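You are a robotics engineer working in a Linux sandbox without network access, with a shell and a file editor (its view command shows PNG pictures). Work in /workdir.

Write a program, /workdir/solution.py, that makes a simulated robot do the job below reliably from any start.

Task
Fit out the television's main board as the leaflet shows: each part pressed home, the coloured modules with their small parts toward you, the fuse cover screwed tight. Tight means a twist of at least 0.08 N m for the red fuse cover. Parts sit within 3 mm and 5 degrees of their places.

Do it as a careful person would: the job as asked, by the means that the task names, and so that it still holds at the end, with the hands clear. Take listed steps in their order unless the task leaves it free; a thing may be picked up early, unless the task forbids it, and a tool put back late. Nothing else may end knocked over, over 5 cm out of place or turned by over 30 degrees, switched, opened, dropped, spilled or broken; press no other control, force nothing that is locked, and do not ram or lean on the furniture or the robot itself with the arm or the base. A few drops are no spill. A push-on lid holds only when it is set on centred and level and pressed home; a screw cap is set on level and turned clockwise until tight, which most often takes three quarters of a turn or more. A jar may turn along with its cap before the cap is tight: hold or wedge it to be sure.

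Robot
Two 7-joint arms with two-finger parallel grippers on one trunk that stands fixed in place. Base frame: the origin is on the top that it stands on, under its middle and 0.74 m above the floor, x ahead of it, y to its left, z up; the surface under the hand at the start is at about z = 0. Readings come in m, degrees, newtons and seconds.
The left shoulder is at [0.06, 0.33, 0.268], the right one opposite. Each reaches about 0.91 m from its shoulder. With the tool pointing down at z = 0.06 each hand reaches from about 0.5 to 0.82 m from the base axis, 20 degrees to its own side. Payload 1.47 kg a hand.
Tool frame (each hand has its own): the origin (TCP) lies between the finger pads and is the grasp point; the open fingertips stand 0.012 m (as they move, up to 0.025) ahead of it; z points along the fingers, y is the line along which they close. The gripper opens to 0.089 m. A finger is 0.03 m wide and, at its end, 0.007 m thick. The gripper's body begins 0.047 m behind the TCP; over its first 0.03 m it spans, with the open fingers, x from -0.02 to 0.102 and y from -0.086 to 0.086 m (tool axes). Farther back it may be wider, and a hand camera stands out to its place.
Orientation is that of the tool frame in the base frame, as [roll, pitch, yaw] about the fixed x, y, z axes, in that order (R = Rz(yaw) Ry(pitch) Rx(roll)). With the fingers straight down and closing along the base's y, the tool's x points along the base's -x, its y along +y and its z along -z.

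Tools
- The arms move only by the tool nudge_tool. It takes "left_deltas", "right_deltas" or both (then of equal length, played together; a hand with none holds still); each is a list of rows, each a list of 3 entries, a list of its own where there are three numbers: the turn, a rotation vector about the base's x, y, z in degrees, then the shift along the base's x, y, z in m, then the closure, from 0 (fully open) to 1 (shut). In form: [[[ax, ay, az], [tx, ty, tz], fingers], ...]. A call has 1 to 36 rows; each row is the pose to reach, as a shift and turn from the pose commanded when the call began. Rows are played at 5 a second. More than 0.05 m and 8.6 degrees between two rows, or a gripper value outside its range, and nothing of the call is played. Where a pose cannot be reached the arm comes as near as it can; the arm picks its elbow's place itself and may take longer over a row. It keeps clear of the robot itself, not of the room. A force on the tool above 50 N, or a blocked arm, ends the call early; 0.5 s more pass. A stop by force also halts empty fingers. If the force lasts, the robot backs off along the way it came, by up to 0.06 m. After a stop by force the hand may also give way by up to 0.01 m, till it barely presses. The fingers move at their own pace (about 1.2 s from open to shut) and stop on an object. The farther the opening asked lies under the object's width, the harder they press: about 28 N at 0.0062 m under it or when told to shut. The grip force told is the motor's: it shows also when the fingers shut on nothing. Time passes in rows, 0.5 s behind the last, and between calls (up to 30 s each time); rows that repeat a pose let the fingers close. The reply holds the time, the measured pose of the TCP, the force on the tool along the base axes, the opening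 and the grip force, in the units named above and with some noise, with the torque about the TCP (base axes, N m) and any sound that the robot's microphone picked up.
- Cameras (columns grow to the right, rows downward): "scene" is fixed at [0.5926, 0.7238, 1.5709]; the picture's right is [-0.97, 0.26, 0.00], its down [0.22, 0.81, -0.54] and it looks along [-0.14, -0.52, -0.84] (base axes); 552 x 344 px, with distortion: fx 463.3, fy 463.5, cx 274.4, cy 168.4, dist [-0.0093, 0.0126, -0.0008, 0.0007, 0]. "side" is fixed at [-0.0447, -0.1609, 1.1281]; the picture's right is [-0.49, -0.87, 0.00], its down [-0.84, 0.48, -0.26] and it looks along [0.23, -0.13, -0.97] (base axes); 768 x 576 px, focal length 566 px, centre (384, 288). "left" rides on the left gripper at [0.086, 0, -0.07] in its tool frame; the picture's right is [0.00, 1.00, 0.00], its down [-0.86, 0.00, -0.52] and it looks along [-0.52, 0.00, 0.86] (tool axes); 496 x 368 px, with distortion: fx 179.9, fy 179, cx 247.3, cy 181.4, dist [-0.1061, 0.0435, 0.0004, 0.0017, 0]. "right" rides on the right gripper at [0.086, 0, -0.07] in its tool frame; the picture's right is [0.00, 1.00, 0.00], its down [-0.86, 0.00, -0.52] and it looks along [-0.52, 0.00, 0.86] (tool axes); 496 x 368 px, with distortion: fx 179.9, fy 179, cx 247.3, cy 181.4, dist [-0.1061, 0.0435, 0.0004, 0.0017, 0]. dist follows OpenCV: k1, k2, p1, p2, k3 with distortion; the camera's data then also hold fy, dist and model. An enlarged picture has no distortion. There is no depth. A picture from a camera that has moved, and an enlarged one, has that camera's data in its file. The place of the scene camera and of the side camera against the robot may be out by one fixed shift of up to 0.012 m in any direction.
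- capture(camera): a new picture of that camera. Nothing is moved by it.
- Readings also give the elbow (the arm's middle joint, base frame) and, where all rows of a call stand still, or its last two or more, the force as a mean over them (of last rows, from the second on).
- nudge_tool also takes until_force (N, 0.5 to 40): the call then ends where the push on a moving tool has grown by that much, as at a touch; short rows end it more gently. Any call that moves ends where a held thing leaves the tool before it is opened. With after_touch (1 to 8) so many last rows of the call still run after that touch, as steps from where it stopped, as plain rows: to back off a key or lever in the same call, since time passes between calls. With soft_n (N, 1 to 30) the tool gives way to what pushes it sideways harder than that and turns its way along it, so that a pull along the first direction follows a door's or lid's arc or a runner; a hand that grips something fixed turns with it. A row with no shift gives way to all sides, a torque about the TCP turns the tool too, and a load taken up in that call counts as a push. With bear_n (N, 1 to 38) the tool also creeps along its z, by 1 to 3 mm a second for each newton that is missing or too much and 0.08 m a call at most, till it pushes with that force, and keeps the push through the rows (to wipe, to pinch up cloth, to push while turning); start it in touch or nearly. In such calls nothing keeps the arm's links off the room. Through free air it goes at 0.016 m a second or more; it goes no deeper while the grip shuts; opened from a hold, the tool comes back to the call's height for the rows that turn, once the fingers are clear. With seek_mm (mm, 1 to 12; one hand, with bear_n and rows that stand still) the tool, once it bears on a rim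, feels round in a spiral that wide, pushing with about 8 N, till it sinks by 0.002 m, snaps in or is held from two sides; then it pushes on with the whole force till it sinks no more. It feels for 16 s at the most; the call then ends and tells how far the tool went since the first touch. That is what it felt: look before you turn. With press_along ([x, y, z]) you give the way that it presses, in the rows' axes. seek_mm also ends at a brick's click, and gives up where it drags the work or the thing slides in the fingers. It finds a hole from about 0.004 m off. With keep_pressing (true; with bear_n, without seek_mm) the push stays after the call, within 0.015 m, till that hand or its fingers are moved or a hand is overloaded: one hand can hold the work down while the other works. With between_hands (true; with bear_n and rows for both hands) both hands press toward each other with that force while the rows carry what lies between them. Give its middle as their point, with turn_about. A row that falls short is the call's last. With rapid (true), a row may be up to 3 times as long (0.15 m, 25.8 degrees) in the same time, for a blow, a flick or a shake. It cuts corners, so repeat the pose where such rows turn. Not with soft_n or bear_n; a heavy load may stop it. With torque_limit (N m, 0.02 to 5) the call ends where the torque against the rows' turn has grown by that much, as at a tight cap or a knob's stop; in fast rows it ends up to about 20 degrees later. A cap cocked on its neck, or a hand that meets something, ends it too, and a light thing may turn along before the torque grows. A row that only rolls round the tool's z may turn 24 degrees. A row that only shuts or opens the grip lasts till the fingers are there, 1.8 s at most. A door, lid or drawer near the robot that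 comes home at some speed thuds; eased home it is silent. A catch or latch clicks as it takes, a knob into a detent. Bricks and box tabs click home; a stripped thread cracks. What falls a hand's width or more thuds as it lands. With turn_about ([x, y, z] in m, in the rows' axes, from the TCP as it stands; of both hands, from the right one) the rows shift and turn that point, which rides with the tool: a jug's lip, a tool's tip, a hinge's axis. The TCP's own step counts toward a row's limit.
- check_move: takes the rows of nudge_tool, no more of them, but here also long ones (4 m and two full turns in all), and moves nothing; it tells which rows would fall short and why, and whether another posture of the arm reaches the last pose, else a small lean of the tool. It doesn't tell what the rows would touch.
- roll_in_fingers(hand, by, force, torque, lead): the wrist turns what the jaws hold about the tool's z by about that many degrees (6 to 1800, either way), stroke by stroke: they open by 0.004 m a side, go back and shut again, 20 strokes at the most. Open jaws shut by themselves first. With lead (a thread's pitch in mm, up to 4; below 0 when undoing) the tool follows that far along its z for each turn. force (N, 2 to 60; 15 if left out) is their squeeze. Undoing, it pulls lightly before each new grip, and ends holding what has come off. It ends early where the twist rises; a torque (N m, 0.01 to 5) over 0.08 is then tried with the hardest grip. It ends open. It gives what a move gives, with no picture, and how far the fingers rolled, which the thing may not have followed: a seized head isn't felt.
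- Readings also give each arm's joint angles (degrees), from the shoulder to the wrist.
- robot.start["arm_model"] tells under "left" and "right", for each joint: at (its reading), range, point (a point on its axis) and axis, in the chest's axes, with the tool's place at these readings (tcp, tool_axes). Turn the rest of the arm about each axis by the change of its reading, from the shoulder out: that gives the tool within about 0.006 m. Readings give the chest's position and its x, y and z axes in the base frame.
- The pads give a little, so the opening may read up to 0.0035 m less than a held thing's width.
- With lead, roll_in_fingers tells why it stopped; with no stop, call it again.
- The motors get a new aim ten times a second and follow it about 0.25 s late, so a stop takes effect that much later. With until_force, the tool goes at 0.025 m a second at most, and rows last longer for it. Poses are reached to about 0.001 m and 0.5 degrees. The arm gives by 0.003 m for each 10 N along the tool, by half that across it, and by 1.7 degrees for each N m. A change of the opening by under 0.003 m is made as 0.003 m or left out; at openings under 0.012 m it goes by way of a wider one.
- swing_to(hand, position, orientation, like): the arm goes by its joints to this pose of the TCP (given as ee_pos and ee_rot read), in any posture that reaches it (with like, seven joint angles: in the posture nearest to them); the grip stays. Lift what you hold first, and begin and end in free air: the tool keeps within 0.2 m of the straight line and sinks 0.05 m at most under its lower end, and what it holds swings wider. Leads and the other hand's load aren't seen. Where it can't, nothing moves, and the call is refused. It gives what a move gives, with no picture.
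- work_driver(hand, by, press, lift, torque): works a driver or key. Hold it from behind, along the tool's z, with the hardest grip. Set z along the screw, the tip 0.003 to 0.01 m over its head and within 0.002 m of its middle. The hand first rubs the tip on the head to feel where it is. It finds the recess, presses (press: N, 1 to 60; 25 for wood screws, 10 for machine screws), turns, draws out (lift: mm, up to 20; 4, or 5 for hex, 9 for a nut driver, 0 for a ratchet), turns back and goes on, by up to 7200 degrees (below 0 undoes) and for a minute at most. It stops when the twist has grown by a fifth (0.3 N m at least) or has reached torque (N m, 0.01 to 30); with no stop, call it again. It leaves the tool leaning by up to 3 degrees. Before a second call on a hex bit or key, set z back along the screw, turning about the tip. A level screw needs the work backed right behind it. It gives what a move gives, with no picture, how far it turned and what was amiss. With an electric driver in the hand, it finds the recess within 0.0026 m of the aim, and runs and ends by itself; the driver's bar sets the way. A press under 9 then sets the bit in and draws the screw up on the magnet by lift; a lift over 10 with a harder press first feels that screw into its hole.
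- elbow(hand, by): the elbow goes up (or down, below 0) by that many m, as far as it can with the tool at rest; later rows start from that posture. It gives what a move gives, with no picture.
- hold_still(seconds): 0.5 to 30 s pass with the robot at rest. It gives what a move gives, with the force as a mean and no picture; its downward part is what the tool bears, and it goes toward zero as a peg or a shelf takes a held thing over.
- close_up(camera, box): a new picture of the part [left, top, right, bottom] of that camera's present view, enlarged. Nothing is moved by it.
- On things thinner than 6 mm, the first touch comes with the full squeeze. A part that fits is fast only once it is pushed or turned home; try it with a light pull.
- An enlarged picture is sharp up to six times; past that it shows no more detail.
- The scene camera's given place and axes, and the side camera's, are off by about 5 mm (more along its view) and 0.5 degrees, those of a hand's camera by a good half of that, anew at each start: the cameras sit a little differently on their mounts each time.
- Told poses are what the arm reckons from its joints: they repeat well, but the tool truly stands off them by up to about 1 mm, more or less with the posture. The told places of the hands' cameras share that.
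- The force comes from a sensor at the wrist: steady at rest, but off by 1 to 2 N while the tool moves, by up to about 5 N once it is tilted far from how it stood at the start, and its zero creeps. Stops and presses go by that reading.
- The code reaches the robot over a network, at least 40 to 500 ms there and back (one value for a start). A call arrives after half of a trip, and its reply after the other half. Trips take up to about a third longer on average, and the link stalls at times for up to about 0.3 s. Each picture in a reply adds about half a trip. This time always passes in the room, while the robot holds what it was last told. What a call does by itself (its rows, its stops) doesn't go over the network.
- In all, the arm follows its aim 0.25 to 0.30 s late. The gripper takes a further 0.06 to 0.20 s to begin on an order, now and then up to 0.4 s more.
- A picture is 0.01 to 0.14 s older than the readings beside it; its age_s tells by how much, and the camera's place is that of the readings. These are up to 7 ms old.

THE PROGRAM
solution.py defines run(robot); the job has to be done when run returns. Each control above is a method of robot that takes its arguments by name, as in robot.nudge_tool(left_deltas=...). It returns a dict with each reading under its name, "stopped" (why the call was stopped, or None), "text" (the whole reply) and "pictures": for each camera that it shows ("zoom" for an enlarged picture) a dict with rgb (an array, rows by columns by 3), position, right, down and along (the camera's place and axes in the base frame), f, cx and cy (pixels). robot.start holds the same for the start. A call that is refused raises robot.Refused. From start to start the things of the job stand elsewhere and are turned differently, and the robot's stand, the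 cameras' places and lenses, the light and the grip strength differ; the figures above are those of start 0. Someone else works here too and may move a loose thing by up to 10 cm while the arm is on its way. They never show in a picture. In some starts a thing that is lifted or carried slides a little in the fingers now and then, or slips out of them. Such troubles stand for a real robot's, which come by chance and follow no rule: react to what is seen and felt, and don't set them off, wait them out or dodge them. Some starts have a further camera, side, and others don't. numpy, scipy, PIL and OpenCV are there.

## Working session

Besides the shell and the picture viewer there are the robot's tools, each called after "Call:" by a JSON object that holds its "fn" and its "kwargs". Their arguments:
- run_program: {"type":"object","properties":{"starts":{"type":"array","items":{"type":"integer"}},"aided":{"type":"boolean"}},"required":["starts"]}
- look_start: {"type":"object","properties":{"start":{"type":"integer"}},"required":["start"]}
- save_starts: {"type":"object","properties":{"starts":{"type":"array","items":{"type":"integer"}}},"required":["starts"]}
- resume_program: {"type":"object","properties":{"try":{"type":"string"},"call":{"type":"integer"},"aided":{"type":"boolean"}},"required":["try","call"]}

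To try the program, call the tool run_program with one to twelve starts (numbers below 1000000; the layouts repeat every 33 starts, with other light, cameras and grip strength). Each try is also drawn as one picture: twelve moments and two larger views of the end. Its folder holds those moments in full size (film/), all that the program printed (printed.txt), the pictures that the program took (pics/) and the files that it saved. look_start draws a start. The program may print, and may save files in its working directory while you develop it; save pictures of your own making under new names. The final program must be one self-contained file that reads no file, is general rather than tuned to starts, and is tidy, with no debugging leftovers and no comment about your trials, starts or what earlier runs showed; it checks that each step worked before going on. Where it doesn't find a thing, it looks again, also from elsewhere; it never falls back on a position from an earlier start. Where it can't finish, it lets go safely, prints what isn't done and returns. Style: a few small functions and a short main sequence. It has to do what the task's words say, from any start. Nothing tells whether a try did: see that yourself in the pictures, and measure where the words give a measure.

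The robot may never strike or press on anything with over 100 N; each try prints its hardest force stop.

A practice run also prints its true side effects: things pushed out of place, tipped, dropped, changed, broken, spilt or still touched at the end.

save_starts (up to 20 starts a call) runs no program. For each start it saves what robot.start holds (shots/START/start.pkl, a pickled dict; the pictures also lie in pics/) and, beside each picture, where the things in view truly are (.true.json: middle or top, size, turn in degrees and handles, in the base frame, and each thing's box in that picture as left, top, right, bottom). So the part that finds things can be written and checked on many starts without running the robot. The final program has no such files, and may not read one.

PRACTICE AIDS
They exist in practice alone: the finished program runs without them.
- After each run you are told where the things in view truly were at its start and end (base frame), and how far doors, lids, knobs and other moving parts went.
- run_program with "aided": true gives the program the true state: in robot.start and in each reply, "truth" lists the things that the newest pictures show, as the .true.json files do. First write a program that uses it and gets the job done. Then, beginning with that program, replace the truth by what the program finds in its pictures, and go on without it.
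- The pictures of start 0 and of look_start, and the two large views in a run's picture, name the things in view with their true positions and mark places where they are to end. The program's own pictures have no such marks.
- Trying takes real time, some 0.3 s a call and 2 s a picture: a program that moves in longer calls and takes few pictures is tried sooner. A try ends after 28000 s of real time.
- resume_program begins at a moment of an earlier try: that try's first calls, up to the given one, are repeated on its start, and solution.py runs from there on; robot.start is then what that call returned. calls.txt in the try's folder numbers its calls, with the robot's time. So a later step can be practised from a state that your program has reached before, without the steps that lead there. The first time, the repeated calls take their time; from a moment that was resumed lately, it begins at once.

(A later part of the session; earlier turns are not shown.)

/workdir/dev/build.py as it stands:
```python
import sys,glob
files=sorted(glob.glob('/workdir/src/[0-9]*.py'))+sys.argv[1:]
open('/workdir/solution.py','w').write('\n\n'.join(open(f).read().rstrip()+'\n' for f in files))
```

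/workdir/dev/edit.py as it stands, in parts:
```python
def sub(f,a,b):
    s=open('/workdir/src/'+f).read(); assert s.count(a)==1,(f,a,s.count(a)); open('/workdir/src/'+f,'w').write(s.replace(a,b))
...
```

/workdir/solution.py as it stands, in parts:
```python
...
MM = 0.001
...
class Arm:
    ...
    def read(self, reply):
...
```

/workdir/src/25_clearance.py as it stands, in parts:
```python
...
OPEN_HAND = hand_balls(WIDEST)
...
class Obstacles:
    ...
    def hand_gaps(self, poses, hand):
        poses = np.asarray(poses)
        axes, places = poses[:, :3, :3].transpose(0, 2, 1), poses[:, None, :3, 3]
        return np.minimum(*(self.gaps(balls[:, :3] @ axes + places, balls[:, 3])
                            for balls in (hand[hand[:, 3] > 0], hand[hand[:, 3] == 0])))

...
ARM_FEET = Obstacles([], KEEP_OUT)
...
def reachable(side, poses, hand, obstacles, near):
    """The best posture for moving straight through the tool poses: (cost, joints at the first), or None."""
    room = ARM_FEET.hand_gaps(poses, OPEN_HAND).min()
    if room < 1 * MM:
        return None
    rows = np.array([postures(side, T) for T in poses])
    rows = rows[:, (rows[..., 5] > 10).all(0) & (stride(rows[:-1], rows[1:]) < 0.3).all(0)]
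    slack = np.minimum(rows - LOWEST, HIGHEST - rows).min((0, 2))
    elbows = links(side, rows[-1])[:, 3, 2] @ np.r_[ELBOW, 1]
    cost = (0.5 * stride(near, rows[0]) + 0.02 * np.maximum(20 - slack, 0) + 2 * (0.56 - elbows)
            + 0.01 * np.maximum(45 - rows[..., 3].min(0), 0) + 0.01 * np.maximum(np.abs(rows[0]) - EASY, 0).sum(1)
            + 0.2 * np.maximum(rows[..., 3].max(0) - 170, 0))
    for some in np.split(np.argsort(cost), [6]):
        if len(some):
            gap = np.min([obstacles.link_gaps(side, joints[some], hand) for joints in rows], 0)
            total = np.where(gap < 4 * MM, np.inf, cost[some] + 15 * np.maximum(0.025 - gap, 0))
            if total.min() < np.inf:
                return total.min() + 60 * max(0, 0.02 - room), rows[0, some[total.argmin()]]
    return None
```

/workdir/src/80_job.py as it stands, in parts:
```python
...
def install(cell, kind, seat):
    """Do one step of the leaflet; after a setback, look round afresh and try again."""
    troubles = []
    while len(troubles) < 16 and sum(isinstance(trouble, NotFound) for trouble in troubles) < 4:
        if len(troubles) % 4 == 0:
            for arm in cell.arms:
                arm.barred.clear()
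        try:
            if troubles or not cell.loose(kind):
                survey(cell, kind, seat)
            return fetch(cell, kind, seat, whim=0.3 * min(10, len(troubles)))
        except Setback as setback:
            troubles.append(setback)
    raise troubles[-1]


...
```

```bash
cd /workdir/dev; cat > /tmp/e.py <<'E'
from edit import *
sub('25_clearance.py','''    room = ARM_FEET.hand_gaps(poses, OPEN_HAND).min()
    if room < 1 * MM:
''','''    room = ARM_FEET.hand_gaps(np.linspace(poses[0], poses[-1], 4 * len(poses) - 3), OPEN_HAND).min()
    if room < 0:
''')
sub('80_job.py','while len(troubles) < 16 and','while len(troubles) < 24 and')
sub('80_job.py','if len(troubles) % 4 == 0:','if len(troubles) % 8 == 0:')
E
PYTHONPATH=. python3 /tmp/e.py; cd ..; python3 dev/build.py dev/hooks.py; python3 -c "import ast;ast.parse(open('solution.py').read())"; cat dev/cover.py | cut -c1-220; tail -5 dev/cover.log | cut -c1-200
```

```text
from core import *
from layouts import things
from label1 import NAMES
F=pickle.load(open('dev/found13.pkl','rb'))
class Fake:
    start={f'{s}_{k}':v for s in SHOULDER for k,v in dict(ee_pos=[0,0,1],ee_rot=[0,0,0],contact_force=[0,0,0],opening=.089).items()}
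    start.update({f'{s}_joint angles':PARKED*SENSE[s] for s in SHOULDER})
def world(s,flip):
    T=things(s); red=[t for t in T if t['name'].startswith('red pl')][0]['centre']; B=pose([red[0]+.013,red[1]-.282,0])
    cell=Cell(Fake); cell.board=B
    for t in T:
        k=NAMES[t['name'][:6]]; R=turn(Z,t['yaw']-90+(180 if 'plug' in t['name'] else 180*flip))@turn(Y,t['tilt'] if t['tilt']<40 else 90)
        c=np.array(t['centre']); 
        if t['tilt']>40: c[2]=max(c[2],k.half[0])
        cell.parts.append(Part(k,pose(c)@R@pose(-k.middle)))
    if s in F:
        cell.leaflet=F[s][0]@LEAFLET_LEAN; cell.parts+=[Part(COVER,pose(apply(P,COVER.middle)*[1,1,0])) for n,P in F[s][1] if n=='fuse cover']
    else:
        for u in np.arange(.15,.24,.01):
            cell.leaflet=B@pose([u,0,0])@LEAFLET_LEAN
            if not any(abs(p.middle[1]-B[1,3])<.2 and p.middle[0]-B[0,3]>u-.035 for p in cell.parts): break
    return cell
def test(a):
    s,flip=a; cell=world(s,flip); line=''; t0=time.time(); worst=0
    for kind,at in STEPS:
        seat=cell.board@pose(np.r_[at,kind.seat]*MM); part=next((p for p in cell.parts if p.kind is kind and not p.home),None)
        if part is None: part=Part(kind,seat,True); cell.parts.append(part); line+=' -'; continue
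        t=time.time()
        try:
            m=Planner(cell,part,seat,0).first_move()
            if m is None: raise Setback()
            line+=' %s%d%s'%(m.arm.side[0],m.stopovers,'(%d/%d)'%(lean_of(part.pose@m.grasp.tool),lean_of(m.put.pose@m.grasp.tool)) if V else '')
            if m.stopovers>(abs(part.pose[2,2])<.7): line+='!'+kind.name[:4]
        except Setback as e: line+=' FAIL:'+kind.name[:5]+str((apply(inverse(cell.board),part.middle)*1e3).round())
        worst=max(worst,time.time()-t)
        part.pose,part.home=seat,True
    print(s,flip,'%.1f %.1f'%(time.time()-t0,worst),line,flush=True)
V='v' in sys.argv
if __name__=='__main__':
    from multiprocessing import Pool
    S=[int(a) for a in sys.argv[1:] if a.isdigit()] or range(33)
    Pool(2).map(test,[(s,f) for s in S for f in ((0,1) if 'b' in sys.argv else (0,))],1)
30 1 22.7 4.9  l0 l0 l0 r1 r1 - l0 l0 l0 l0 r1 FAIL:capac[ 248. -237.   12.] l1 r2!rela r1 r0 - r1
31 0 23.2 3.6  l0 l0 r0 r2!flyb r2!heat r2!heat l0 l0 l0 r0 l1 r1 r2!tune r1 r2!rela - - r1
31 1 19.3 4.2  l0 l0 r0 r1 r2!heat r2!heat l0 l0 l0 r0 l1 r2!capa r1 r2!rela r2!rela - - r1
32 0 20.8 4.9  l0 r0 l0 r1 r1 - l0 l0 r0 r0 r2!capa l1 l2!tune r2!rela r1 r0 - r2!powe
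32 1 19.7 4.6  l0 r0 l0 l1 r1 - l0 l0 r0 r0 r2!capa l2!capa r1 r1 l2!rela r0 - r1
```

```bash
cd /workdir && ls && ls src dev | head -150 && wc -l solution.py src/*.py && ls runs | tail -20
```

```text
dev
log.txt
looks.pkl
pics
runs
shots
solution.py
src
src_v1
start0
dev:
against.py
ba.py
ba2.py
boardviews.pkl
bound.pkl
bound2.pkl
build.py
cal13.pkl
cal13.py
caps.py
carve.pkl
carve.py
carve2.py
core.py
cover.log
cover.py
edit.py
em.py
fit_board.py
fit_board2.py
fit_leaf.py
fit_left.py
fit_palette.py
fit_parts.py
found13.pkl
harvest.py
hooks.py
keep.py
label0.py
label1.py
label2.py
layouts.png
layouts.py
lib0.py
looks.py
m.png
m1.png
m2.png
mont.py
old
ortho.py
plot_layouts.py
poses13.pkl
rec.py
room.py
s1.py
s10.py
s11.py
s12.py
s13.py
s14.py
s15.py
s16.py
s2.py
s3.py
s4.py
s5.py
s6.py
s7.py
s8.py
s9.py
same.py
step.sh
sum.sh
t1.py
t10.py
t11.py
t12.py
t13.py
t14.py
t15.py
t16.py
t17.py
t18.py
t19.py
t2.py
t20.py
t21.py
t22.py
t23.py
t24.py
t25.py
t26.py
t27.py
t28.py
t29.py
t3.py
t30.py
t31.py
t32.py
t33.py
t34.py
t35.py
t36.py
t37.py
t38.py
t39.py
t4.py
t40.py
t41.py
t42.py
t43.py
t44.py
t45.py
t46.py
t47.py
t48.py
t49.py
t5.py
t50.py
t51.py
t52.py
t53.py
t54.py
t55.py
t56.py
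t57.py
t58.py
t59.py
t6.py
t60.py
t61.py
t62.py
t63.py
t64.py
t65.py
t66.py
t67.py
t68.py
t69.py
t7.py
t70.py
t71.py
t72.py
t73.py
t74.py
t75.py
t76.py
t8.py
t9.py
tones.pkl
ways.py
ways2.py

src:
00_head.py
10_geometry.py
15_models.py
16_palette.py
  2129 solution.py
    14 src/00_head.py
   165 src/10_geometry.py
   124 src/15_models.py
    21 src/16_palette.py
   130 src/20_arm.py
   143 src/25_clearance.py
   179 src/30_vision.py
   214 src/35_search.py
   134 src/40_motion.py
   162 src/50_cell.py
   147 src/55_survey.py
   242 src/60_plan.py
   109 src/70_handle.py
   135 src/75_fasten.py
    91 src/80_job.py
    13 src/90_main.py
  4152 total
031_start458
031_start459
031_start460
031_start461
032_start462
032_start463
032_start464
032_start465
032_start466
032_start467
032_start468
032_start469
033_start470
033_start471
033_start472
033_start473
033_start474
033_start475
033_start476
033_start477
```

```bash
cd /workdir && python3 dev/build.py && wc -l solution.py && awk 'length>120' solution.py | wc -l && sed -n 1,620p solution.py
```

```text
2053 solution.py
0
"""Fit out the television's main board in the leaflet's order."""
import itertools
import math
from collections import Counter
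from contextlib import suppress
from dataclasses import dataclass
from functools import cache, cached_property

import cv2
import numpy as np
from scipy.optimize import least_squares
from scipy.sparse.csgraph import dijkstra
from scipy.spatial.distance import cdist
from scipy.spatial.transform import Rotation


# ---------------------------------------------------------------- poses and solids

MM = 0.001
X, Y, Z = np.eye(3)


def unit(v):
    return v / np.maximum(np.linalg.norm(v, axis=-1, keepdims=True), 1e-12)


def pose(at=(0, 0, 0), axes=np.eye(3)):
    out = np.eye(4)
    out[:3, :3], out[:3, 3] = axes, at
    return out


def turn(axis, degrees):
    return pose(axes=Rotation.from_rotvec(np.radians(degrees) * np.asarray(axis)).as_matrix())


def inverse(T):
    return pose(-T[:3, :3].T @ T[:3, 3], T[:3, :3].T)


def apply(T, points):
    return np.asarray(points) @ T[:3, :3].T + T[:3, 3]


def displaced(T, step):
    """T shifted by step[:3] and turned about its own origin by the rotation vector step[3:], in outer axes."""
    return pose(T[:3, 3] + step[:3], Rotation.from_rotvec(step[3:]).as_matrix() @ T[:3, :3])


def raised(T, height):
    return pose(height * Z) @ T


def step_between(A, B):
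    return np.r_[B[:3, 3] - A[:3, 3], Rotation.from_matrix(B[:3, :3] @ A[:3, :3].T).as_rotvec()]


def spread(shift_mm, degrees, axes=np.eye(3), pivot=np.zeros(3)):
    """How far a pose may be out: a column for each of three shifts along the axes and three turns about them."""
    ways = np.block([[axes, np.cross(pivot, axes.T).T], [0 * axes, axes]])
    return ways * (np.r_[np.ones(3) * shift_mm * MM, np.radians(np.ones(3) * degrees)] + 1e-6)


def angle(a, b):
    """Degrees between unit vectors."""
    return np.degrees(np.arccos(np.clip((a * b).sum(-1), -1, 1)))


def lattice(xs, ys, zs=(0.0,)):
    return np.array(list(itertools.product(xs, ys, zs)))


def around(centre, radius):
    """Points all round the centre."""
    return centre + radius * unit(lattice(*[(-1, 0, 1)] * 3))


class Solid:
    """A convex body between two polygons (mm), with its faces for ray casting and its edges for matching."""

    def __init__(self, colour, low, high, bevel=0.0, smooth=False):
        self.colour, self.bevel, self.smooth = colour, bevel * MM, smooth
        low, high = np.array(low, float) * MM, np.array(high, float) * MM
        self.corners = np.vstack([low, high])
        self.middle = (self.corners.min(0) + self.corners.max(0)) / 2
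        self.half = np.ptp(self.corners, axis=0) / 2
        n = len(low)
        sides = unit(np.cross(np.roll(low, -1, 0) - low, high - low))
        lid = unit(np.cross(low[1] - low[0], low[2] - low[1]))
        self.normals = np.vstack([sides, -lid, lid])
        self.offsets = (self.normals * np.vstack([low, low[0], high[0]])).sum(1)
        rows = []
        for i in range(n):
            j = (i + 1) % n
            for a, b, face, soft in ((low[i], low[j], -lid, 0), (high[i], high[j], lid, 0),
                                     (low[i], high[i], sides[i - 1], smooth)):
                count = int(np.clip(np.round(np.linalg.norm(b - a) / (2 * MM)), smooth, 30))
                rows += [np.r_[a + (b - a) * (k + 0.5) / count, unit(b - a), sides[i], face, soft]
                         for k in range(count)]
        self.edges = np.reshape(rows, (-1, 13))

    def shifted(self, by):
        return Solid(self.colour, *np.split(self.corners / MM + by, 2), self.bevel / MM, self.smooth)

    def depth(self, eye, rays):
        """Where each ray enters, in units of its length; inf for a miss."""
        slope = rays @ self.normals.T
        reach = (self.offsets - self.normals @ eye) / np.where(np.abs(slope) < 1e-12, 1e-12, slope)
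        enter = np.where(slope <= -1e-12, reach, -np.inf).max(1)
        leave = np.where(slope > -1e-12, reach, np.inf).min(1)
        return np.where((enter <= leave) & (enter > 0), enter, np.inf)

    def outline(self, eye):
        """Points and directions of the edges that face the eye, and which of them are contours."""
        point, along, one, other, soft = np.split(self.edges, [3, 6, 9, 12], axis=1)
        faces = [((eye - point) * normal).sum(1) > 0 for normal in (one, other)]
        contour = faces[0] != faces[1]
        keep = contour | (faces[0] & (soft[:, 0] == 0))
        outward = unit(np.cross(along, eye - point))
        outward *= np.sign((outward * (one + other)).sum(1, keepdims=True))
        outward = np.where(contour[:, None], outward, unit(one + other))
        core = (one + other) / (1 + (one * other).sum(1, keepdims=True))
        return point[keep], (self.bevel * (outward - core))[keep], along[keep], contour[keep]


def span(extent):
    return (-extent / 2, extent / 2) if np.isscalar(extent) else extent


def block(colour, x, y, z, at=(0, 0), bevel=0.0):
    """A box; each extent is a range, or a size about the middle."""
    (x0, x1), (y0, y1) = np.add(span(x), at[0]), np.add(span(y), at[1])
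    low, high = ([(x0, y0, h), (x1, y0, h), (x1, y1, h), (x0, y1, h)] for h in span(z))
    return Solid(colour, low, high, bevel)


def drum(colour, diameter, z, at=(0, 0), bevel=0.0, top=None):
    """An upright cylinder, or a cone that narrows to the diameter top."""
    angles = np.arange(24) * np.pi / 12
    circle = np.c_[np.cos(angles), np.sin(angles)] * 1.004 / 2
    low, high = (np.c_[circle * d + at, np.full(24, h)] for d, h in zip((diameter, top or diameter), z))
    return Solid(colour, low, high, bevel, smooth=True)


def paint(solid):
    """A patch of colour that has no edges to match."""
    solid.edges = np.empty((0, 13))
    return solid


def cast(bodies, eye, rays):
    """Depth and colour of the first solid on each ray; bodies are (solids, pose) pairs."""
    depth, colour = np.full(len(rays), np.inf), np.full(len(rays), -1)
    lengths = np.linalg.norm(rays, axis=1)
    for solids, T in bodies:
        start, ways = apply(inverse(T), eye), rays @ T[:3, :3]
        for solid in solids:
            to = solid.middle - start
            near = np.flatnonzero(to @ to - (ways @ to / lengths) ** 2 <= solid.half @ solid.half)
            found = solid.depth(start, ways[near])
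            first = found < depth[near]
            depth[near[first]], colour[near[first]] = found[first], solid.colour
    return depth, colour


class Skin:
    """Points spread evenly over what shows of some solids from six sides; each stands for the same area."""

    def __init__(self, solids, count=400):
        corners = np.vstack([solid.corners for solid in solids])
        low, size = corners.min(0), np.ptp(corners, axis=0)
        self.area, rows = 2 * size @ np.roll(size, 1) / count, []
        for normal in (X, Y, Z, -X, -Y, -Z):
            counts = np.where(normal, 1, np.ceil(size / np.sqrt(self.area))).astype(int)
            eye = low + size / 2 + 50 * normal
            rays = low + size * (np.array(list(np.ndindex(*counts))) + 0.5) / counts - eye
            depth, colour = cast([(solids, np.eye(4))], eye, rays)
            hit = np.isfinite(depth)
            rows.append(np.c_[eye + rays[hit] * depth[hit, None], np.tile(normal, (hit.sum(), 1)), colour[hit]])
        self.points, self.normals, colours = np.split(np.vstack(rows), [3, 6], axis=1)
        self.colours = colours[:, 0].astype(int)


# ---------------------------------------------------------------- the parts and the bench, in mm
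# A part's frame lies in the middle of its foot: x across its thickness, y along its width, z up.

WOOD, SLATE, CIRCUIT, PAPER, BLACK, METAL, WHITE, RED, ORANGE, COPPER, YELLOW, GREEN, BLUE, UNKNOWN = range(14)


@dataclass(eq=False)
class Kind:
    name: str
    solids: list
    socket: list
    marks: tuple = ()           # details that tell its ends apart
    handles: tuple = ()         # what it may be held by besides its widest faces
    seat: float = 29.0          # height of its foot once home
    mouth: float = 37.0         # height of its foot where it first meets the board's fittings
    entry: float = 7.0          # how near it is to its seat once it is surely inside its socket
    lean: float = 16.0          # degrees that the tool may lean as it puts the part in
    ways: int = 2               # how many ways round it may go in
    push: float = 38.0          # newtons that it is pressed with at most
    snaps: bool = True          # whether it is heard to go home

    def __post_init__(self):
        corners = np.vstack([solid.corners for solid in self.solids])
        self.middle = Z * corners[:, 2].max() / 2
        self.half = np.abs(corners - self.middle).max(0)
        self.corners, self.radius = corners, np.linalg.norm(corners - self.middle, axis=1).max()
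        self.hull = block(UNKNOWN, *(2 * self.half[:2] / MM + 2), (0, 2 * self.half[2] / MM + 1))
        self.skin = Skin(self.solids)
        self.round, self.thin = self.ways > 2, self.half[0] < 7 * MM
        self.bulk = np.prod(2 * self.half / MM) ** (2 / 3)      # about the area of one side, in square mm
        self.spins = np.array([turn(Z, 360 * way / self.ways) for way in range(self.ways)])


@dataclass(eq=False)
class Part:
    kind: Kind
    pose: np.ndarray
    home: bool = False

    @property
    def middle(self):
        return apply(self.pose, self.kind.middle)

    def overlaps(self, other):
        return (np.abs(apply(inverse(other.pose), self.middle) - other.kind.middle) < other.kind.half + 2 * MM).all()


def collar(colour, x, y, wall=2.4, top=37):
    """A socket's frame; the hollow is drawn as a thin lid."""
    return [block(colour, x, y, (29, top)), block(UNKNOWN, x - 2 * wall, y - 2 * wall, (top, top + 0.02))]


def ring(colour, outer, inner, top):
    return [drum(colour, outer, (29, top)), drum(UNKNOWN, inner, (top, top + 0.02))]


def module(name, colour):
    card, head = block(colour, 1.6, 44.2, (7.5, 48.5)), block(colour, 12, 46, (39.2, 49), bevel=1.2)
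    sill, tongue = block(colour, 7, 44.2, (7, 12), bevel=0.4), block(YELLOW, 5, 36.5, (0, 7), bevel=1.1)
    small_parts = paint(block(UNKNOWN, (-0.9, -0.8), 42, (13, 38)))
    return Kind(f"{name} module", [card, head, sill, tongue, small_parts], collar(colour, 11.6, 44, wall=2.7),
                handles=(sill,), lean=46, ways=1)


MODULES = {name: module(name, colour) for name, colour in
           dict(blue=BLUE, yellow=YELLOW, red=RED, white=WHITE, green=GREEN).items()}
FLYBACK = Kind("flyback transformer",
               [drum(BLACK, 32, (7, 47.8)), drum(BLACK, 32, (47.8, 51), top=26), drum(RED, 12, (51, 58)),
                drum(RED, 12, (58, 60), top=8), block(YELLOW, 17, 23, (0, 7), bevel=0.8),
                *(block(BLACK, 10.5, 10, (10, 45.7), at=(0, y), bevel=1.2) for y in (-18, 18))],
               collar(BLACK, 23.6, 29.6))
SINK = Kind("heat sink", [block(METAL, 9, 18, (0, 34)), paint(block(METAL, 3, 31, (0, 34))),
                          *(block(METAL, 18, 1.2, (0, 34), at=(0, y)) for y in (-15.4, -12.2, -9, 9, 12.2, 15.4))],
            [block(METAL, 4.3, 10.2, (29, 48.8))], marks=(block(UNKNOWN, 6.4, 12.4, (-0.05, 0)),), mouth=49)
VENTS = tuple(drum(BLACK, 3.45, (55, 55.05), at=(0, y)) for y in (-15.1, 0, 15.1))
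CAN = Kind("shield can", [block(COPPER, 25.4, 55.4, (0, 55), bevel=0.3), *VENTS],
           collar(METAL, 30.4, 60.6, wall=1.9, top=34.2), marks=VENTS,
           seat=28.2, mouth=79, entry=2.8, push=12, snaps=False)
CAPACITOR = Kind("capacitor", [drum(BLUE, 24.5, (0, 41.8), bevel=1), drum(METAL, 19, (41.8, 42))],
                 ring(METAL, 32, 25.8, 39), mouth=39, ways=12)
TUNER = Kind("tuner", [block(METAL, 18, 54, (6.5, 46.6), bevel=0.5), block(YELLOW, 7.3, 44.5, (0, 6.5), bevel=0.8)],
             collar(BLACK, 13.6, 51.7))
RELAY = Kind("relay", [block(ORANGE, 17.6, 21.6, (11.5, 35), bevel=1.2), block(BLACK, 18, 22, (7, 11.5), bevel=0.5),
                       block(YELLOW, 11.5, 14.5, (0, 7), bevel=0.8)], collar(BLACK, 17.7, 21.4))
FUSE = Kind("fuse", [drum(WHITE, 6, (6, 26)), *(drum(METAL, 6.3, z, bevel=0.5) for z in ((0, 6), (26, 32)))],
            ring(BLACK, 13.9, 6.7, 48), seat=30, mouth=48, entry=2.5, lean=61, ways=12, push=12, snaps=False)
COVER = Kind("fuse cover", [drum(RED, 23.2, (0, 27.5))], [], marks=(drum(UNKNOWN, 15, (-0.05, 0)),),
             seat=41.5, mouth=62, entry=10, lean=1, ways=12, push=3, snaps=False)
POWER = Kind("power transformer",
             [block(BLACK, 16.3, 44, (7, 45)), block(YELLOW, 35.5, 28.8, (14.4, 37.3), bevel=3),
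              block(YELLOW, 20.5, 26.5, (0, 7), bevel=0.8),
              *(block(BLACK, 35.6, 31.5, z) for z in ((7, 8.6), (12.7, 14.4), (37.3, 39.1)))],
             collar(BLACK, 27.7, 33.7))

# The leaflet's steps, with each socket's place from the middle of the board.
STEPS = [(MODULES["blue"], (72.6, -8.9)), (MODULES["yellow"], (72.6, 58.3)), (MODULES["red"], (72.6, 125.4)),
         (FLYBACK, (72.6, -128.1)), (SINK, (72.6, -70.0)), (SINK, (5.5, -22.0)),
         (MODULES["white"], (5.5, 45.2)), (MODULES["green"], (5.5, 122.2)), (CAN, (5.5, 45.2)), (CAN, (5.5, 122.2)),
         (CAPACITOR, (5.5, -78.1)), (CAPACITOR, (5.5, -130.2)), (TUNER, (-65.6, 120.1)),
         (RELAY, (-65.6, 54.9)), (RELAY, (-65.6, 7.9)), (FUSE, (-65.6, -45.2)), (COVER, (-65.6, -45.2)),
         (POWER, (-65.6, -118.3))]
KINDS = Counter(kind for kind, _ in STEPS)

FRAME = [block(CIRCUIT, 211, 331, (27, 29)),
         *(block(BLUE, 221, 16.5, (0, 32), at=(0, y), bevel=0.8) for y in (-173.7, 173.7)),
         *(block(BLUE, 221, 16, (0, 27), at=(0, y)) for y in (-158, 158)),
         *(drum(METAL, 16, (32, 36.5), at=(x, y), bevel=0.6) for x in (-98.3, 98.3) for y in (-169.3, 169.3))]
SOCKETS = [solid.shifted((*at, 0)) for kind, at in STEPS for solid in kind.socket]
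BOARD = FRAME + SOCKETS
TRAYS = [block(SLATE, (-99.5, 75.3), (237, 418), (0, 6)), block(SLATE, (-99.5, 36), (-416, -238), (0, 6))]
NESTS = [*(block(SLATE, 13, 47, (6, 13.5), at) for at in ((-13, 282), (47, 282), (-13, 368), (47, 368), (-73, 368))),
         *(block(SLATE, 22, 26, (6, 13.5), at=(-72.5, y)) for y in (-268, -325)),
         block(SLATE, 16, 55, (6, 13.5), at=(-73, 282)), block(SLATE, 28, 33, (6, 13.5), at=(-2, -277)),
         block(SLATE, 32, 37, (6, 13.5), at=(-2, -366.5)), drum(SLATE, 16, (6, 18.5), at=(-73, -385))]
RACKS = [(list(MODULES.values()), [(-13, 282, 7), (47, 282, 7), (-13, 368, 7), (47, 368, 7), (-73, 368, 7)]),
         ([FUSE], [(-73, -385, 6)])]
TABLE = [block(WOOD, (-415, 435), (-575, 1500), (-40, 0))]
WALLS = [block(UNKNOWN, (437, 600), (-700, 1500), (0, 1500)), block(UNKNOWN, (-900, 600), (-700, -577), (0, 1500))]
SURROUNDS = WALLS + [block(UNKNOWN, (-130, 170), (505, 1200), (0, 25)),
                     block(UNKNOWN, (140, 435), (650, 1300), (0, 300))]
# The leaflet on its stand, in a frame that leans back as it does.
LEAFLET = [Solid(PAPER, *([(0, y, 0), (168, y, 91), (0, y, 302)] for y in (210, -210)))]
< truncated lines 308-329 >
... 0.25, 0.05, 0.27), (0.18, 0.02, 0.52, 0.20, 0.03, 0.12)],
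    GREEN: [(-0.10, -0.64, 0.14, 0.34, 0.14, 0.09)],
    BLUE: [(-0.33, -0.36, -0.66, 0.23, 0.03, 0.03), (-0.14, -0.29, -0.58, 0.28, 0.03, 0.04)],
}


# ---------------------------------------------------------------- the arms' geometry
# Joint angles are in degrees and in the right arm's sense; lengths are those of an arm stretched upward.

SHOULDER = {"left": np.array([0.06, 0.33, 0.268]), "right": np.array([0.06, -0.33, 0.268])}
SENSE = {"left": np.array([-1, 1, -1, 1, -1, 1, -1]), "right": np.ones(7)}
ELBOW, WRIST = np.array([0.0525, 0, 0.293]), np.array([-0.025, 0, 0.6355])
TOOL = pose([-0.101, 0, 0.8824], np.diag([-1, -1, 1]))
PIVOTS = np.array([0 * Z, 0 * Z, 0 * Z, ELBOW, WRIST, WRIST, TOOL[:3, 3]])
LOWEST, HIGHEST = np.array([-175, -116, -175, -3, -175, -95, -175]), np.array([175, 118, 175, 181, 175, 178, 175])
DOWN = pose(axes=np.diag([-1, 1, -1]))
CAMERA = pose([0.086, 0, -0.07], np.array([[0, 1, 0], [-0.8555, 0, -0.5178], [-0.5178, 0, 0.8555]]).T)
WIDEST = 88.9 * MM


def beads(a, b, radius):
    """Balls (centre and radius) that fill a capsule given in mm."""
    count = 1 + int(np.ceil(np.linalg.norm(np.subtract(b, a)) / (0.8 * radius)))
    return np.c_[np.linspace(a, b, count), np.full(count, radius)] * MM


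LIMBS = [(0, beads((0, 0, -240), (0, 0, -110), 50)), (1, beads((0, 0, -70), (0, 0, 5), 52)),
         (2, beads((0, 65, 0), (0, 65, 110), 50)), (2, beads((0, 0, 130), (0, 0, 200), 48)),
         (3, beads((12, 0, 230), (52, 15, 293), 52)), (4, beads((52, -84, 290), (-25, -62, 375), 55)),
         (4, beads((-25, 0, 385), (-25, 0, 470), 45)), (5, beads((-25, -30, 500), (-25, -60, 530), 33)),
         (5, beads((-25, -68, 560), (-25, -85, 635), 35)), (6, beads((-25, -55, 635), (-25, 10, 635), 43)),
         (6, beads((-101, 0, 615), (-101, 0, 700), 42))]
LINK_BALLS = np.vstack([balls for _, balls in LIMBS])
LINK_OF = np.concatenate([[link] * len(balls) for link, balls in LIMBS])
BODY_BALLS = np.vstack([beads((0, -14, -105), (0, 14, -105), 38), beads((0, 0, -150), (0, 0, -130), 42),
                        beads((0, -24, -67), (0, 24, -67), 20), beads((-43, 0, -92), (-43, 0, -106), 19),
                        beads((45, 0, -110), (75, 0, -95), 14), beads((89, -4, -74), (89, 4, -74), 22)])


def tip_ahead(opening):
    """How far the fingertips stand ahead of the TCP."""
    return np.sqrt(0.055 ** 2 - (opening / 2 - 0.009) ** 2) - 0.0299


@cache
def finger_balls(opening):
    """Points on both fingers and balls round their knuckles, in the tool frame."""
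    inner, tip = opening / 2 / MM, tip_ahead(opening) / MM
    skin = [(x, y, tip - back, 0) for back in (0, 5, 10, 16, 23, 31, 40, 50) for x in (-15.5, -8, 0, 8, 15.5)
            for y in (inner, inner + 7 + 0.44 * back)]
    finger = np.vstack([np.array(skin) * MM, beads((0, inner + 22, tip - 64), (0, 42, -90), 20)])
    return np.vstack([finger, finger * [1, -1, 1, 1]])


def hand_balls(opening, load=np.empty((0, 3))):
    """The gripper and the points of what it holds, in the tool frame."""
    return np.vstack([BODY_BALLS, finger_balls(opening), np.c_[load, np.zeros(len(load))]])


def spin(axis, degrees):
    cross = np.cross(np.eye(3), axis)
    radians = np.radians(degrees)[..., None, None]
    return np.eye(3) + np.sin(radians) * cross + (1 - np.cos(radians)) * (cross @ cross)


def links(side, joints):
    """How each link is displaced from the stretched arm, for rows of joint angles."""
    out = np.tile(pose(SHOULDER[side]), (len(joints), 8, 1, 1))
    for j, pivot in enumerate(PIVOTS):
        R, before = spin(Y if j % 2 else Z, joints[:, j]), out[:, j, :3, :3]
        out[:, j + 1, :3, :3] = before @ R
        out[:, j + 1, :3, 3] = out[:, j, :3, 3] + (before @ (pivot - R @ pivot)[..., None])[..., 0]
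    return out


def tool_pose(side, joints):
    return links(side, joints[None])[0, 7] @ TOOL


def arm_balls(side, joints, hand):
    """Centres of the links' balls and then of the hand's (given in the tool frame), for rows of joint angles."""
    local = np.vstack([LINK_BALLS[:, :3] * [1, SENSE[side][0], 1], apply(TOOL, hand[:, :3])])
    frames = links(side, joints)[:, np.r_[LINK_OF, np.full(len(hand), 7)], :3]
    return np.einsum("nbij,bj->nbi", frames[..., :3], local) + frames[..., 3]


def postures(side, T):
    """Joint angles that reach the tool pose T: a row for each branch and angle of the last joint, NaN if none."""
    q7 = np.repeat(np.arange(-168.0, 169, 4), 2)
    R6 = T[:3, :3] @ TOOL[:3, :3].T @ spin(Z, -q7)
    seen = (SHOULDER[side] - T[:3, 3]) @ R6 - (WRIST - TOOL[:3, 3])
    forearm = WRIST - ELBOW
    with np.errstate(invalid="ignore"):
        bend = np.arccos(((seen ** 2).sum(1) - ELBOW @ ELBOW - forearm @ forearm)
                         / (2 * np.linalg.norm(ELBOW) * np.linalg.norm(forearm)))
        q4 = np.degrees(bend + np.arctan2(*ELBOW[::2]) - np.arctan2(*forearm[::2]))
        wanted = -spin(Y, -q4) @ ELBOW - forearm
        q6 = np.degrees(np.resize([1, -1], len(q7)) * np.arccos(wanted[:, 2] / np.hypot(seen[:, 0], seen[:, 2]))
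                        - np.arctan2(seen[:, 0], seen[:, 2]))
    tipped = (spin(Y, q6) @ seen[..., None])[..., 0]
    q5 = np.degrees(np.arctan2(0, wanted[:, 0]) - np.arctan2(tipped[:, 1], tipped[:, 0]))
    R3 = R6 @ (spin(Y, q4) @ spin(Z, q5) @ spin(Y, q6)).transpose(0, 2, 1)
    shoulder = np.degrees(np.c_[np.arctan2(R3[:, 1, 2], R3[:, 0, 2]), np.arccos(np.clip(R3[:, 2, 2], -1, 1)),
                                np.arctan2(R3[:, 2, 1], -R3[:, 2, 0])])
    rest = np.c_[q4, q5, q6, q7]
    joints = np.vstack([np.c_[shoulder, rest], np.c_[shoulder * [1, -1, 1] + [180, 0, 180], rest]])
    joints = (joints + 180) % 360 - 180
    joints[~((joints > LOWEST + 4) & (joints < HIGHEST - 4)).all(1)] = np.nan
    return joints


def posture_near(side, joints, goal):
    """The joint angles changed by as little as brings the tool to a pose close by."""
    for _ in range(3):
        T, *nudged = links(side, joints + np.eye(8, 7, -1))[:, 7] @ TOOL
        jacobian = np.transpose([step_between(T, other) for other in nudged])
        joints = joints + np.linalg.lstsq(jacobian, step_between(T, goal), rcond=0.02)[0]
    return np.clip(joints, LOWEST + 4, HIGHEST - 4)


def casing(balls):
    return block(UNKNOWN, *np.c_[(balls[:, :3] - balls[:, 3:]).min(0), (balls[:, :3] + balls[:, 3:]).max(0)] / MM)


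LIMB_SOLIDS = {side: [casing(balls * [1, sense[0], 1, 1]) for _, balls in LIMBS] for side, sense in SENSE.items()}
PALM = block(UNKNOWN, 42, 172, (-160, -47))


def limbs(side, joints, tcp, opening):
    """The arm and its hand as bodies that may hide things."""
    inner, tip = opening / 2 / MM, tip_ahead(opening) / MM
    finger = Solid(UNKNOWN, *([(-16, inner, z), (16, inner, z), (16, inner + thick, z), (-16, inner + thick, z)]
                              for z, thick in ((tip - 75, 42), (tip + 1, 8))))
    frames = links(side, joints[None])[0]
    return [([finger, PALM], tcp), ([finger], tcp @ turn(Z, 180)),
            *(([solid], frames[link]) for solid, (link, _) in zip(LIMB_SOLIDS[side], LIMBS))]


# ---------------------------------------------------------------- keeping clear

FAR, SAFE, LINK_MARGIN, ARMS_APART = 40 * MM, 12 * MM, 8 * MM, 14 * MM
LEVER = np.radians([0.65, 0.65, 0.5, 0.55, 0.3, 0.28, 0.12])        # about how far a degree moves the hand
PARKED, LOOKOUT = np.array([[0.0, -20, 0, 68, 0, 122, 0], [0, -20, 0, 68, 0, 92, 0]])
EASY = np.array([90, 70, 90, 150, 175, 175, 175])
STAND = [drum(UNKNOWN, 100, (0, 78)), block(UNKNOWN, (-105, 78), 66, (72, 135)),
         block(UNKNOWN, (-260, 20), 220, (780, 1300)),
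         *(solid for y in (-330, 330) for solid in (drum(UNKNOWN, 128, (0, 12), at=(60, y)),
                                                    block(UNKNOWN, (-40, 60), 60, (0, 55), at=(0, y))))]
MAST = beads((-12, 0, 140), (-190, 0, 800), 38)
OPEN_HAND = hand_balls(WIDEST)
# The robot keeps its hands, which it takes for open ones, this far from the feet of its arms.
KEEP_OUT = np.vstack([balls for y in (-330, 330)
                      for balls in (beads((76, y, 54), (59, y, 139), 63), beads((60, y, 150), (60, y, 270), 55))])


class Obstacles:
    """Boxes round the solids of (solids, pose) bodies, and balls."""

    def __init__(self, bodies, balls):
        boxes = [(T @ pose(solid.middle), solid.half, 0.0) for solids, T in bodies for solid in solids]
        boxes += [(pose(ball[:3]), np.zeros(3), ball[3]) for ball in balls]
        frames, self.half, self.radius = (np.array(column) for column in zip(*boxes))
        self.middle, self.axes = frames[:, :3, 3], frames[:, :3, :3]
        extent = (np.abs(self.axes) @ self.half[..., None])[..., 0] + self.radius[:, None] + FAR
        self.low, self.high = self.middle - extent, self.middle + extent

    def gaps(self, centres, radii):
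        """The least clearance of each row of balls, FAR at most."""
        centres = np.ascontiguousarray(centres.transpose(0, 2, 1))
        low, high = (centres - radii).min(2), (centres + radii).max(2)
        row, box = np.nonzero(((low[:, None] < self.high) & (high[:, None] > self.low)).all(2))
        local = self.axes[box].transpose(0, 2, 1) @ (centres[row] - self.middle[box, :, None])
        out = np.abs(local) - self.half[box, :, None]
        distance = np.sqrt((np.maximum(out, 0) ** 2).sum(1)) + np.minimum(out.max(1), 0)
        gaps = np.full(len(centres), FAR)
        np.minimum.at(gaps, row, (distance - radii).min(1) - self.radius[box])
        return gaps

    def hand_gaps(self, poses, hand):
        poses = np.asarray(poses)
        axes, places = poses[:, :3, :3].transpose(0, 2, 1), poses[:, None, :3, 3]
        return np.minimum(*(self.gaps(balls[:, :3] @ axes + places, balls[:, 3])
                            for balls in (hand[hand[:, 3] > 0], hand[hand[:, 3] == 0])))

    def link_gaps(self, side, joints, hand):
        """Clearance of the links from these obstacles, and of the links and the hand from one another."""
        hand = hand[(hand[:, 3] > 0) | (np.arange(len(hand)) % 9 == 0)]
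        centres = arm_balls(side, joints, hand)
        radii, link = np.r_[LINK_BALLS[:, 3], hand[:, 3]], np.r_[LINK_OF, np.full(len(hand), 7)]
        a, b = np.nonzero((link - link[:, None] >= 3) | ((link == 7) & (link[:, None] == 5)))
        room = radii[a] + radii[b] + 14 * MM * (link[a] < 5)
        own = (np.linalg.norm(centres[:, a] - centres[:, b], axis=2) - room).min(1)
        swung = (link >= 2) & (link < 7)
        return np.minimum(own, self.gaps(centres[:, swung], radii[swung] + LINK_MARGIN))

    def arm_gaps(self, side, joints, hand):
        tools = links(side, joints)[:, 7] @ TOOL
        return np.min([self.link_gaps(side, joints, hand), self.hand_gaps(tools, hand),
                       ARM_FEET.hand_gaps(tools, OPEN_HAND)], axis=0)


ARM_FEET = Obstacles([], KEEP_OUT)


def stride(a, b):
    return np.linalg.norm((b - a) * LEVER, axis=-1)


def waypoints(side, start, goal, scatter, rng):
    """Postures with the hand before the robot, scattered by so many degrees round the way and above it."""
    share = rng.choice([0, 0.25, 0.5, 0.75, 1], (160, 1))
    upward = rng.random((160, 1)) * scatter / 55
    nodes = (start + share * (goal - start)) * (1 - upward) + upward * PARKED
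    nodes = np.clip(nodes + rng.normal(size=nodes.shape) * scatter * 0.6, LOWEST + 8, HIGHEST - 8)
    return nodes[(nodes[:, 1] > -55) & ((links(side, nodes)[:, 7] @ TOOL)[:, 0, 3] > 0.15)]


def shortest_way(nodes, free):
    """The nodes that lead from the first to the second by way of others, along free lines; or None."""
    length, checked = stride(nodes[:, None], nodes) + 0.1, set()
    length[:2, :2] = 0
    for _ in range(80):
        before = dijkstra(length, indices=1, return_predecessors=True)[1]
        way = [0]
        while way[-1] > 1 or len(way) == 1:
            way.append(before[way[-1]])
        if way[-1] < 0:
            break
        for a, b in zip(way, way[1:]):
            if (a, b) not in checked and not free(nodes[a], nodes[b]):
                length[a, b] = length[b, a] = 0
                break
            checked.add((a, b))
        else:
            return list(nodes[way[1:]])
    return None


def find_way(side, start, goal, hand, obstacles, rng, favourites):
    """Postures to pass through from start to goal with straight moves of the joints, or None.

    The favourite ways are tried first.
    """
    def gaps(joints):
        return obstacles.arm_gaps(side, joints, hand)

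    def free(a, b):
        line = np.linspace(a, b, 3 + int(stride(a, b) / (12 * MM)))
        need = np.minimum(SAFE, np.minimum(*(gap - 2 * MM + 0.1 * stride(end, line) for end, gap in ends)))
        return all((gaps(line[part]) >= need[part]).all() for part in np.s_[::4, :])

    ends = list(zip((start, goal), gaps(np.array([start, goal]))))
    for way in favourites:
        if all(map(free, [start, *way], way)):
            return way
    for scatter in (20, 35, 55):
        nodes = waypoints(side, start, goal, scatter, rng)
        if way := shortest_way(np.vstack([start, goal, nodes[gaps(nodes) > 2 * SAFE][:60]]), free):
            return way
    return None


def reachable(side, poses, hand, obstacles, near):
    """The best posture for moving straight through the tool poses: (cost, joints at the first), or None."""
    room = ARM_FEET.hand_gaps(np.linspace(poses[0], poses[-1], 4 * len(poses) - 3), OPEN_HAND).min()
    if room < 0:
        return None
    rows = np.array([postures(side, T) for T in poses])
    rows = rows[:, (rows[..., 5] > 10).all(0) & (stride(rows[:-1], rows[1:]) < 0.3).all(0)]
    slack = np.minimum(rows - LOWEST, HIGHEST - rows).min((0, 2))
    elbows = links(side, rows[-1])[:, 3, 2] @ np.r_[ELBOW, 1]
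    cost = (0.5 * stride(near, rows[0]) + 0.02 * np.maximum(20 - slack, 0) + 2 * (0.56 - elbows)
            + 0.01 * np.maximum(45 - rows[..., 3].min(0), 0) + 0.01 * np.maximum(np.abs(rows[0]) - EASY, 0).sum(1)
            + 0.2 * np.maximum(rows[..., 3].max(0) - 170, 0))
    for some in np.split(np.argsort(cost), [6]):
        if len(some):
            gap = np.min([obstacles.link_gaps(side, joints[some], hand) for joints in rows], 0)
            total = np.where(gap < 4 * MM, np.inf, cost[some] + 15 * np.maximum(0.025 - gap, 0))
            if total.min() < np.inf:
                return total.min() + 60 * max(0, 0.02 - room), rows[0, some[total.argmin()]]
    return None


# ---------------------------------------------------------------- pictures

def sample(image, pixels):
    return cv2.remap(image, pixels.astype(np.float32), None, cv2.INTER_LINEAR, borderMode=cv2.BORDER_REPLICATE)


class View:
    """An enlarged (so undistorted) picture, the pose of its camera and the robot's limbs that may be in it."""

    def __init__(self, picture, arm, robot_bodies):
        axes = Rotation.from_matrix(np.column_stack([picture[k] for k in ("right", "down", "along")]))
```

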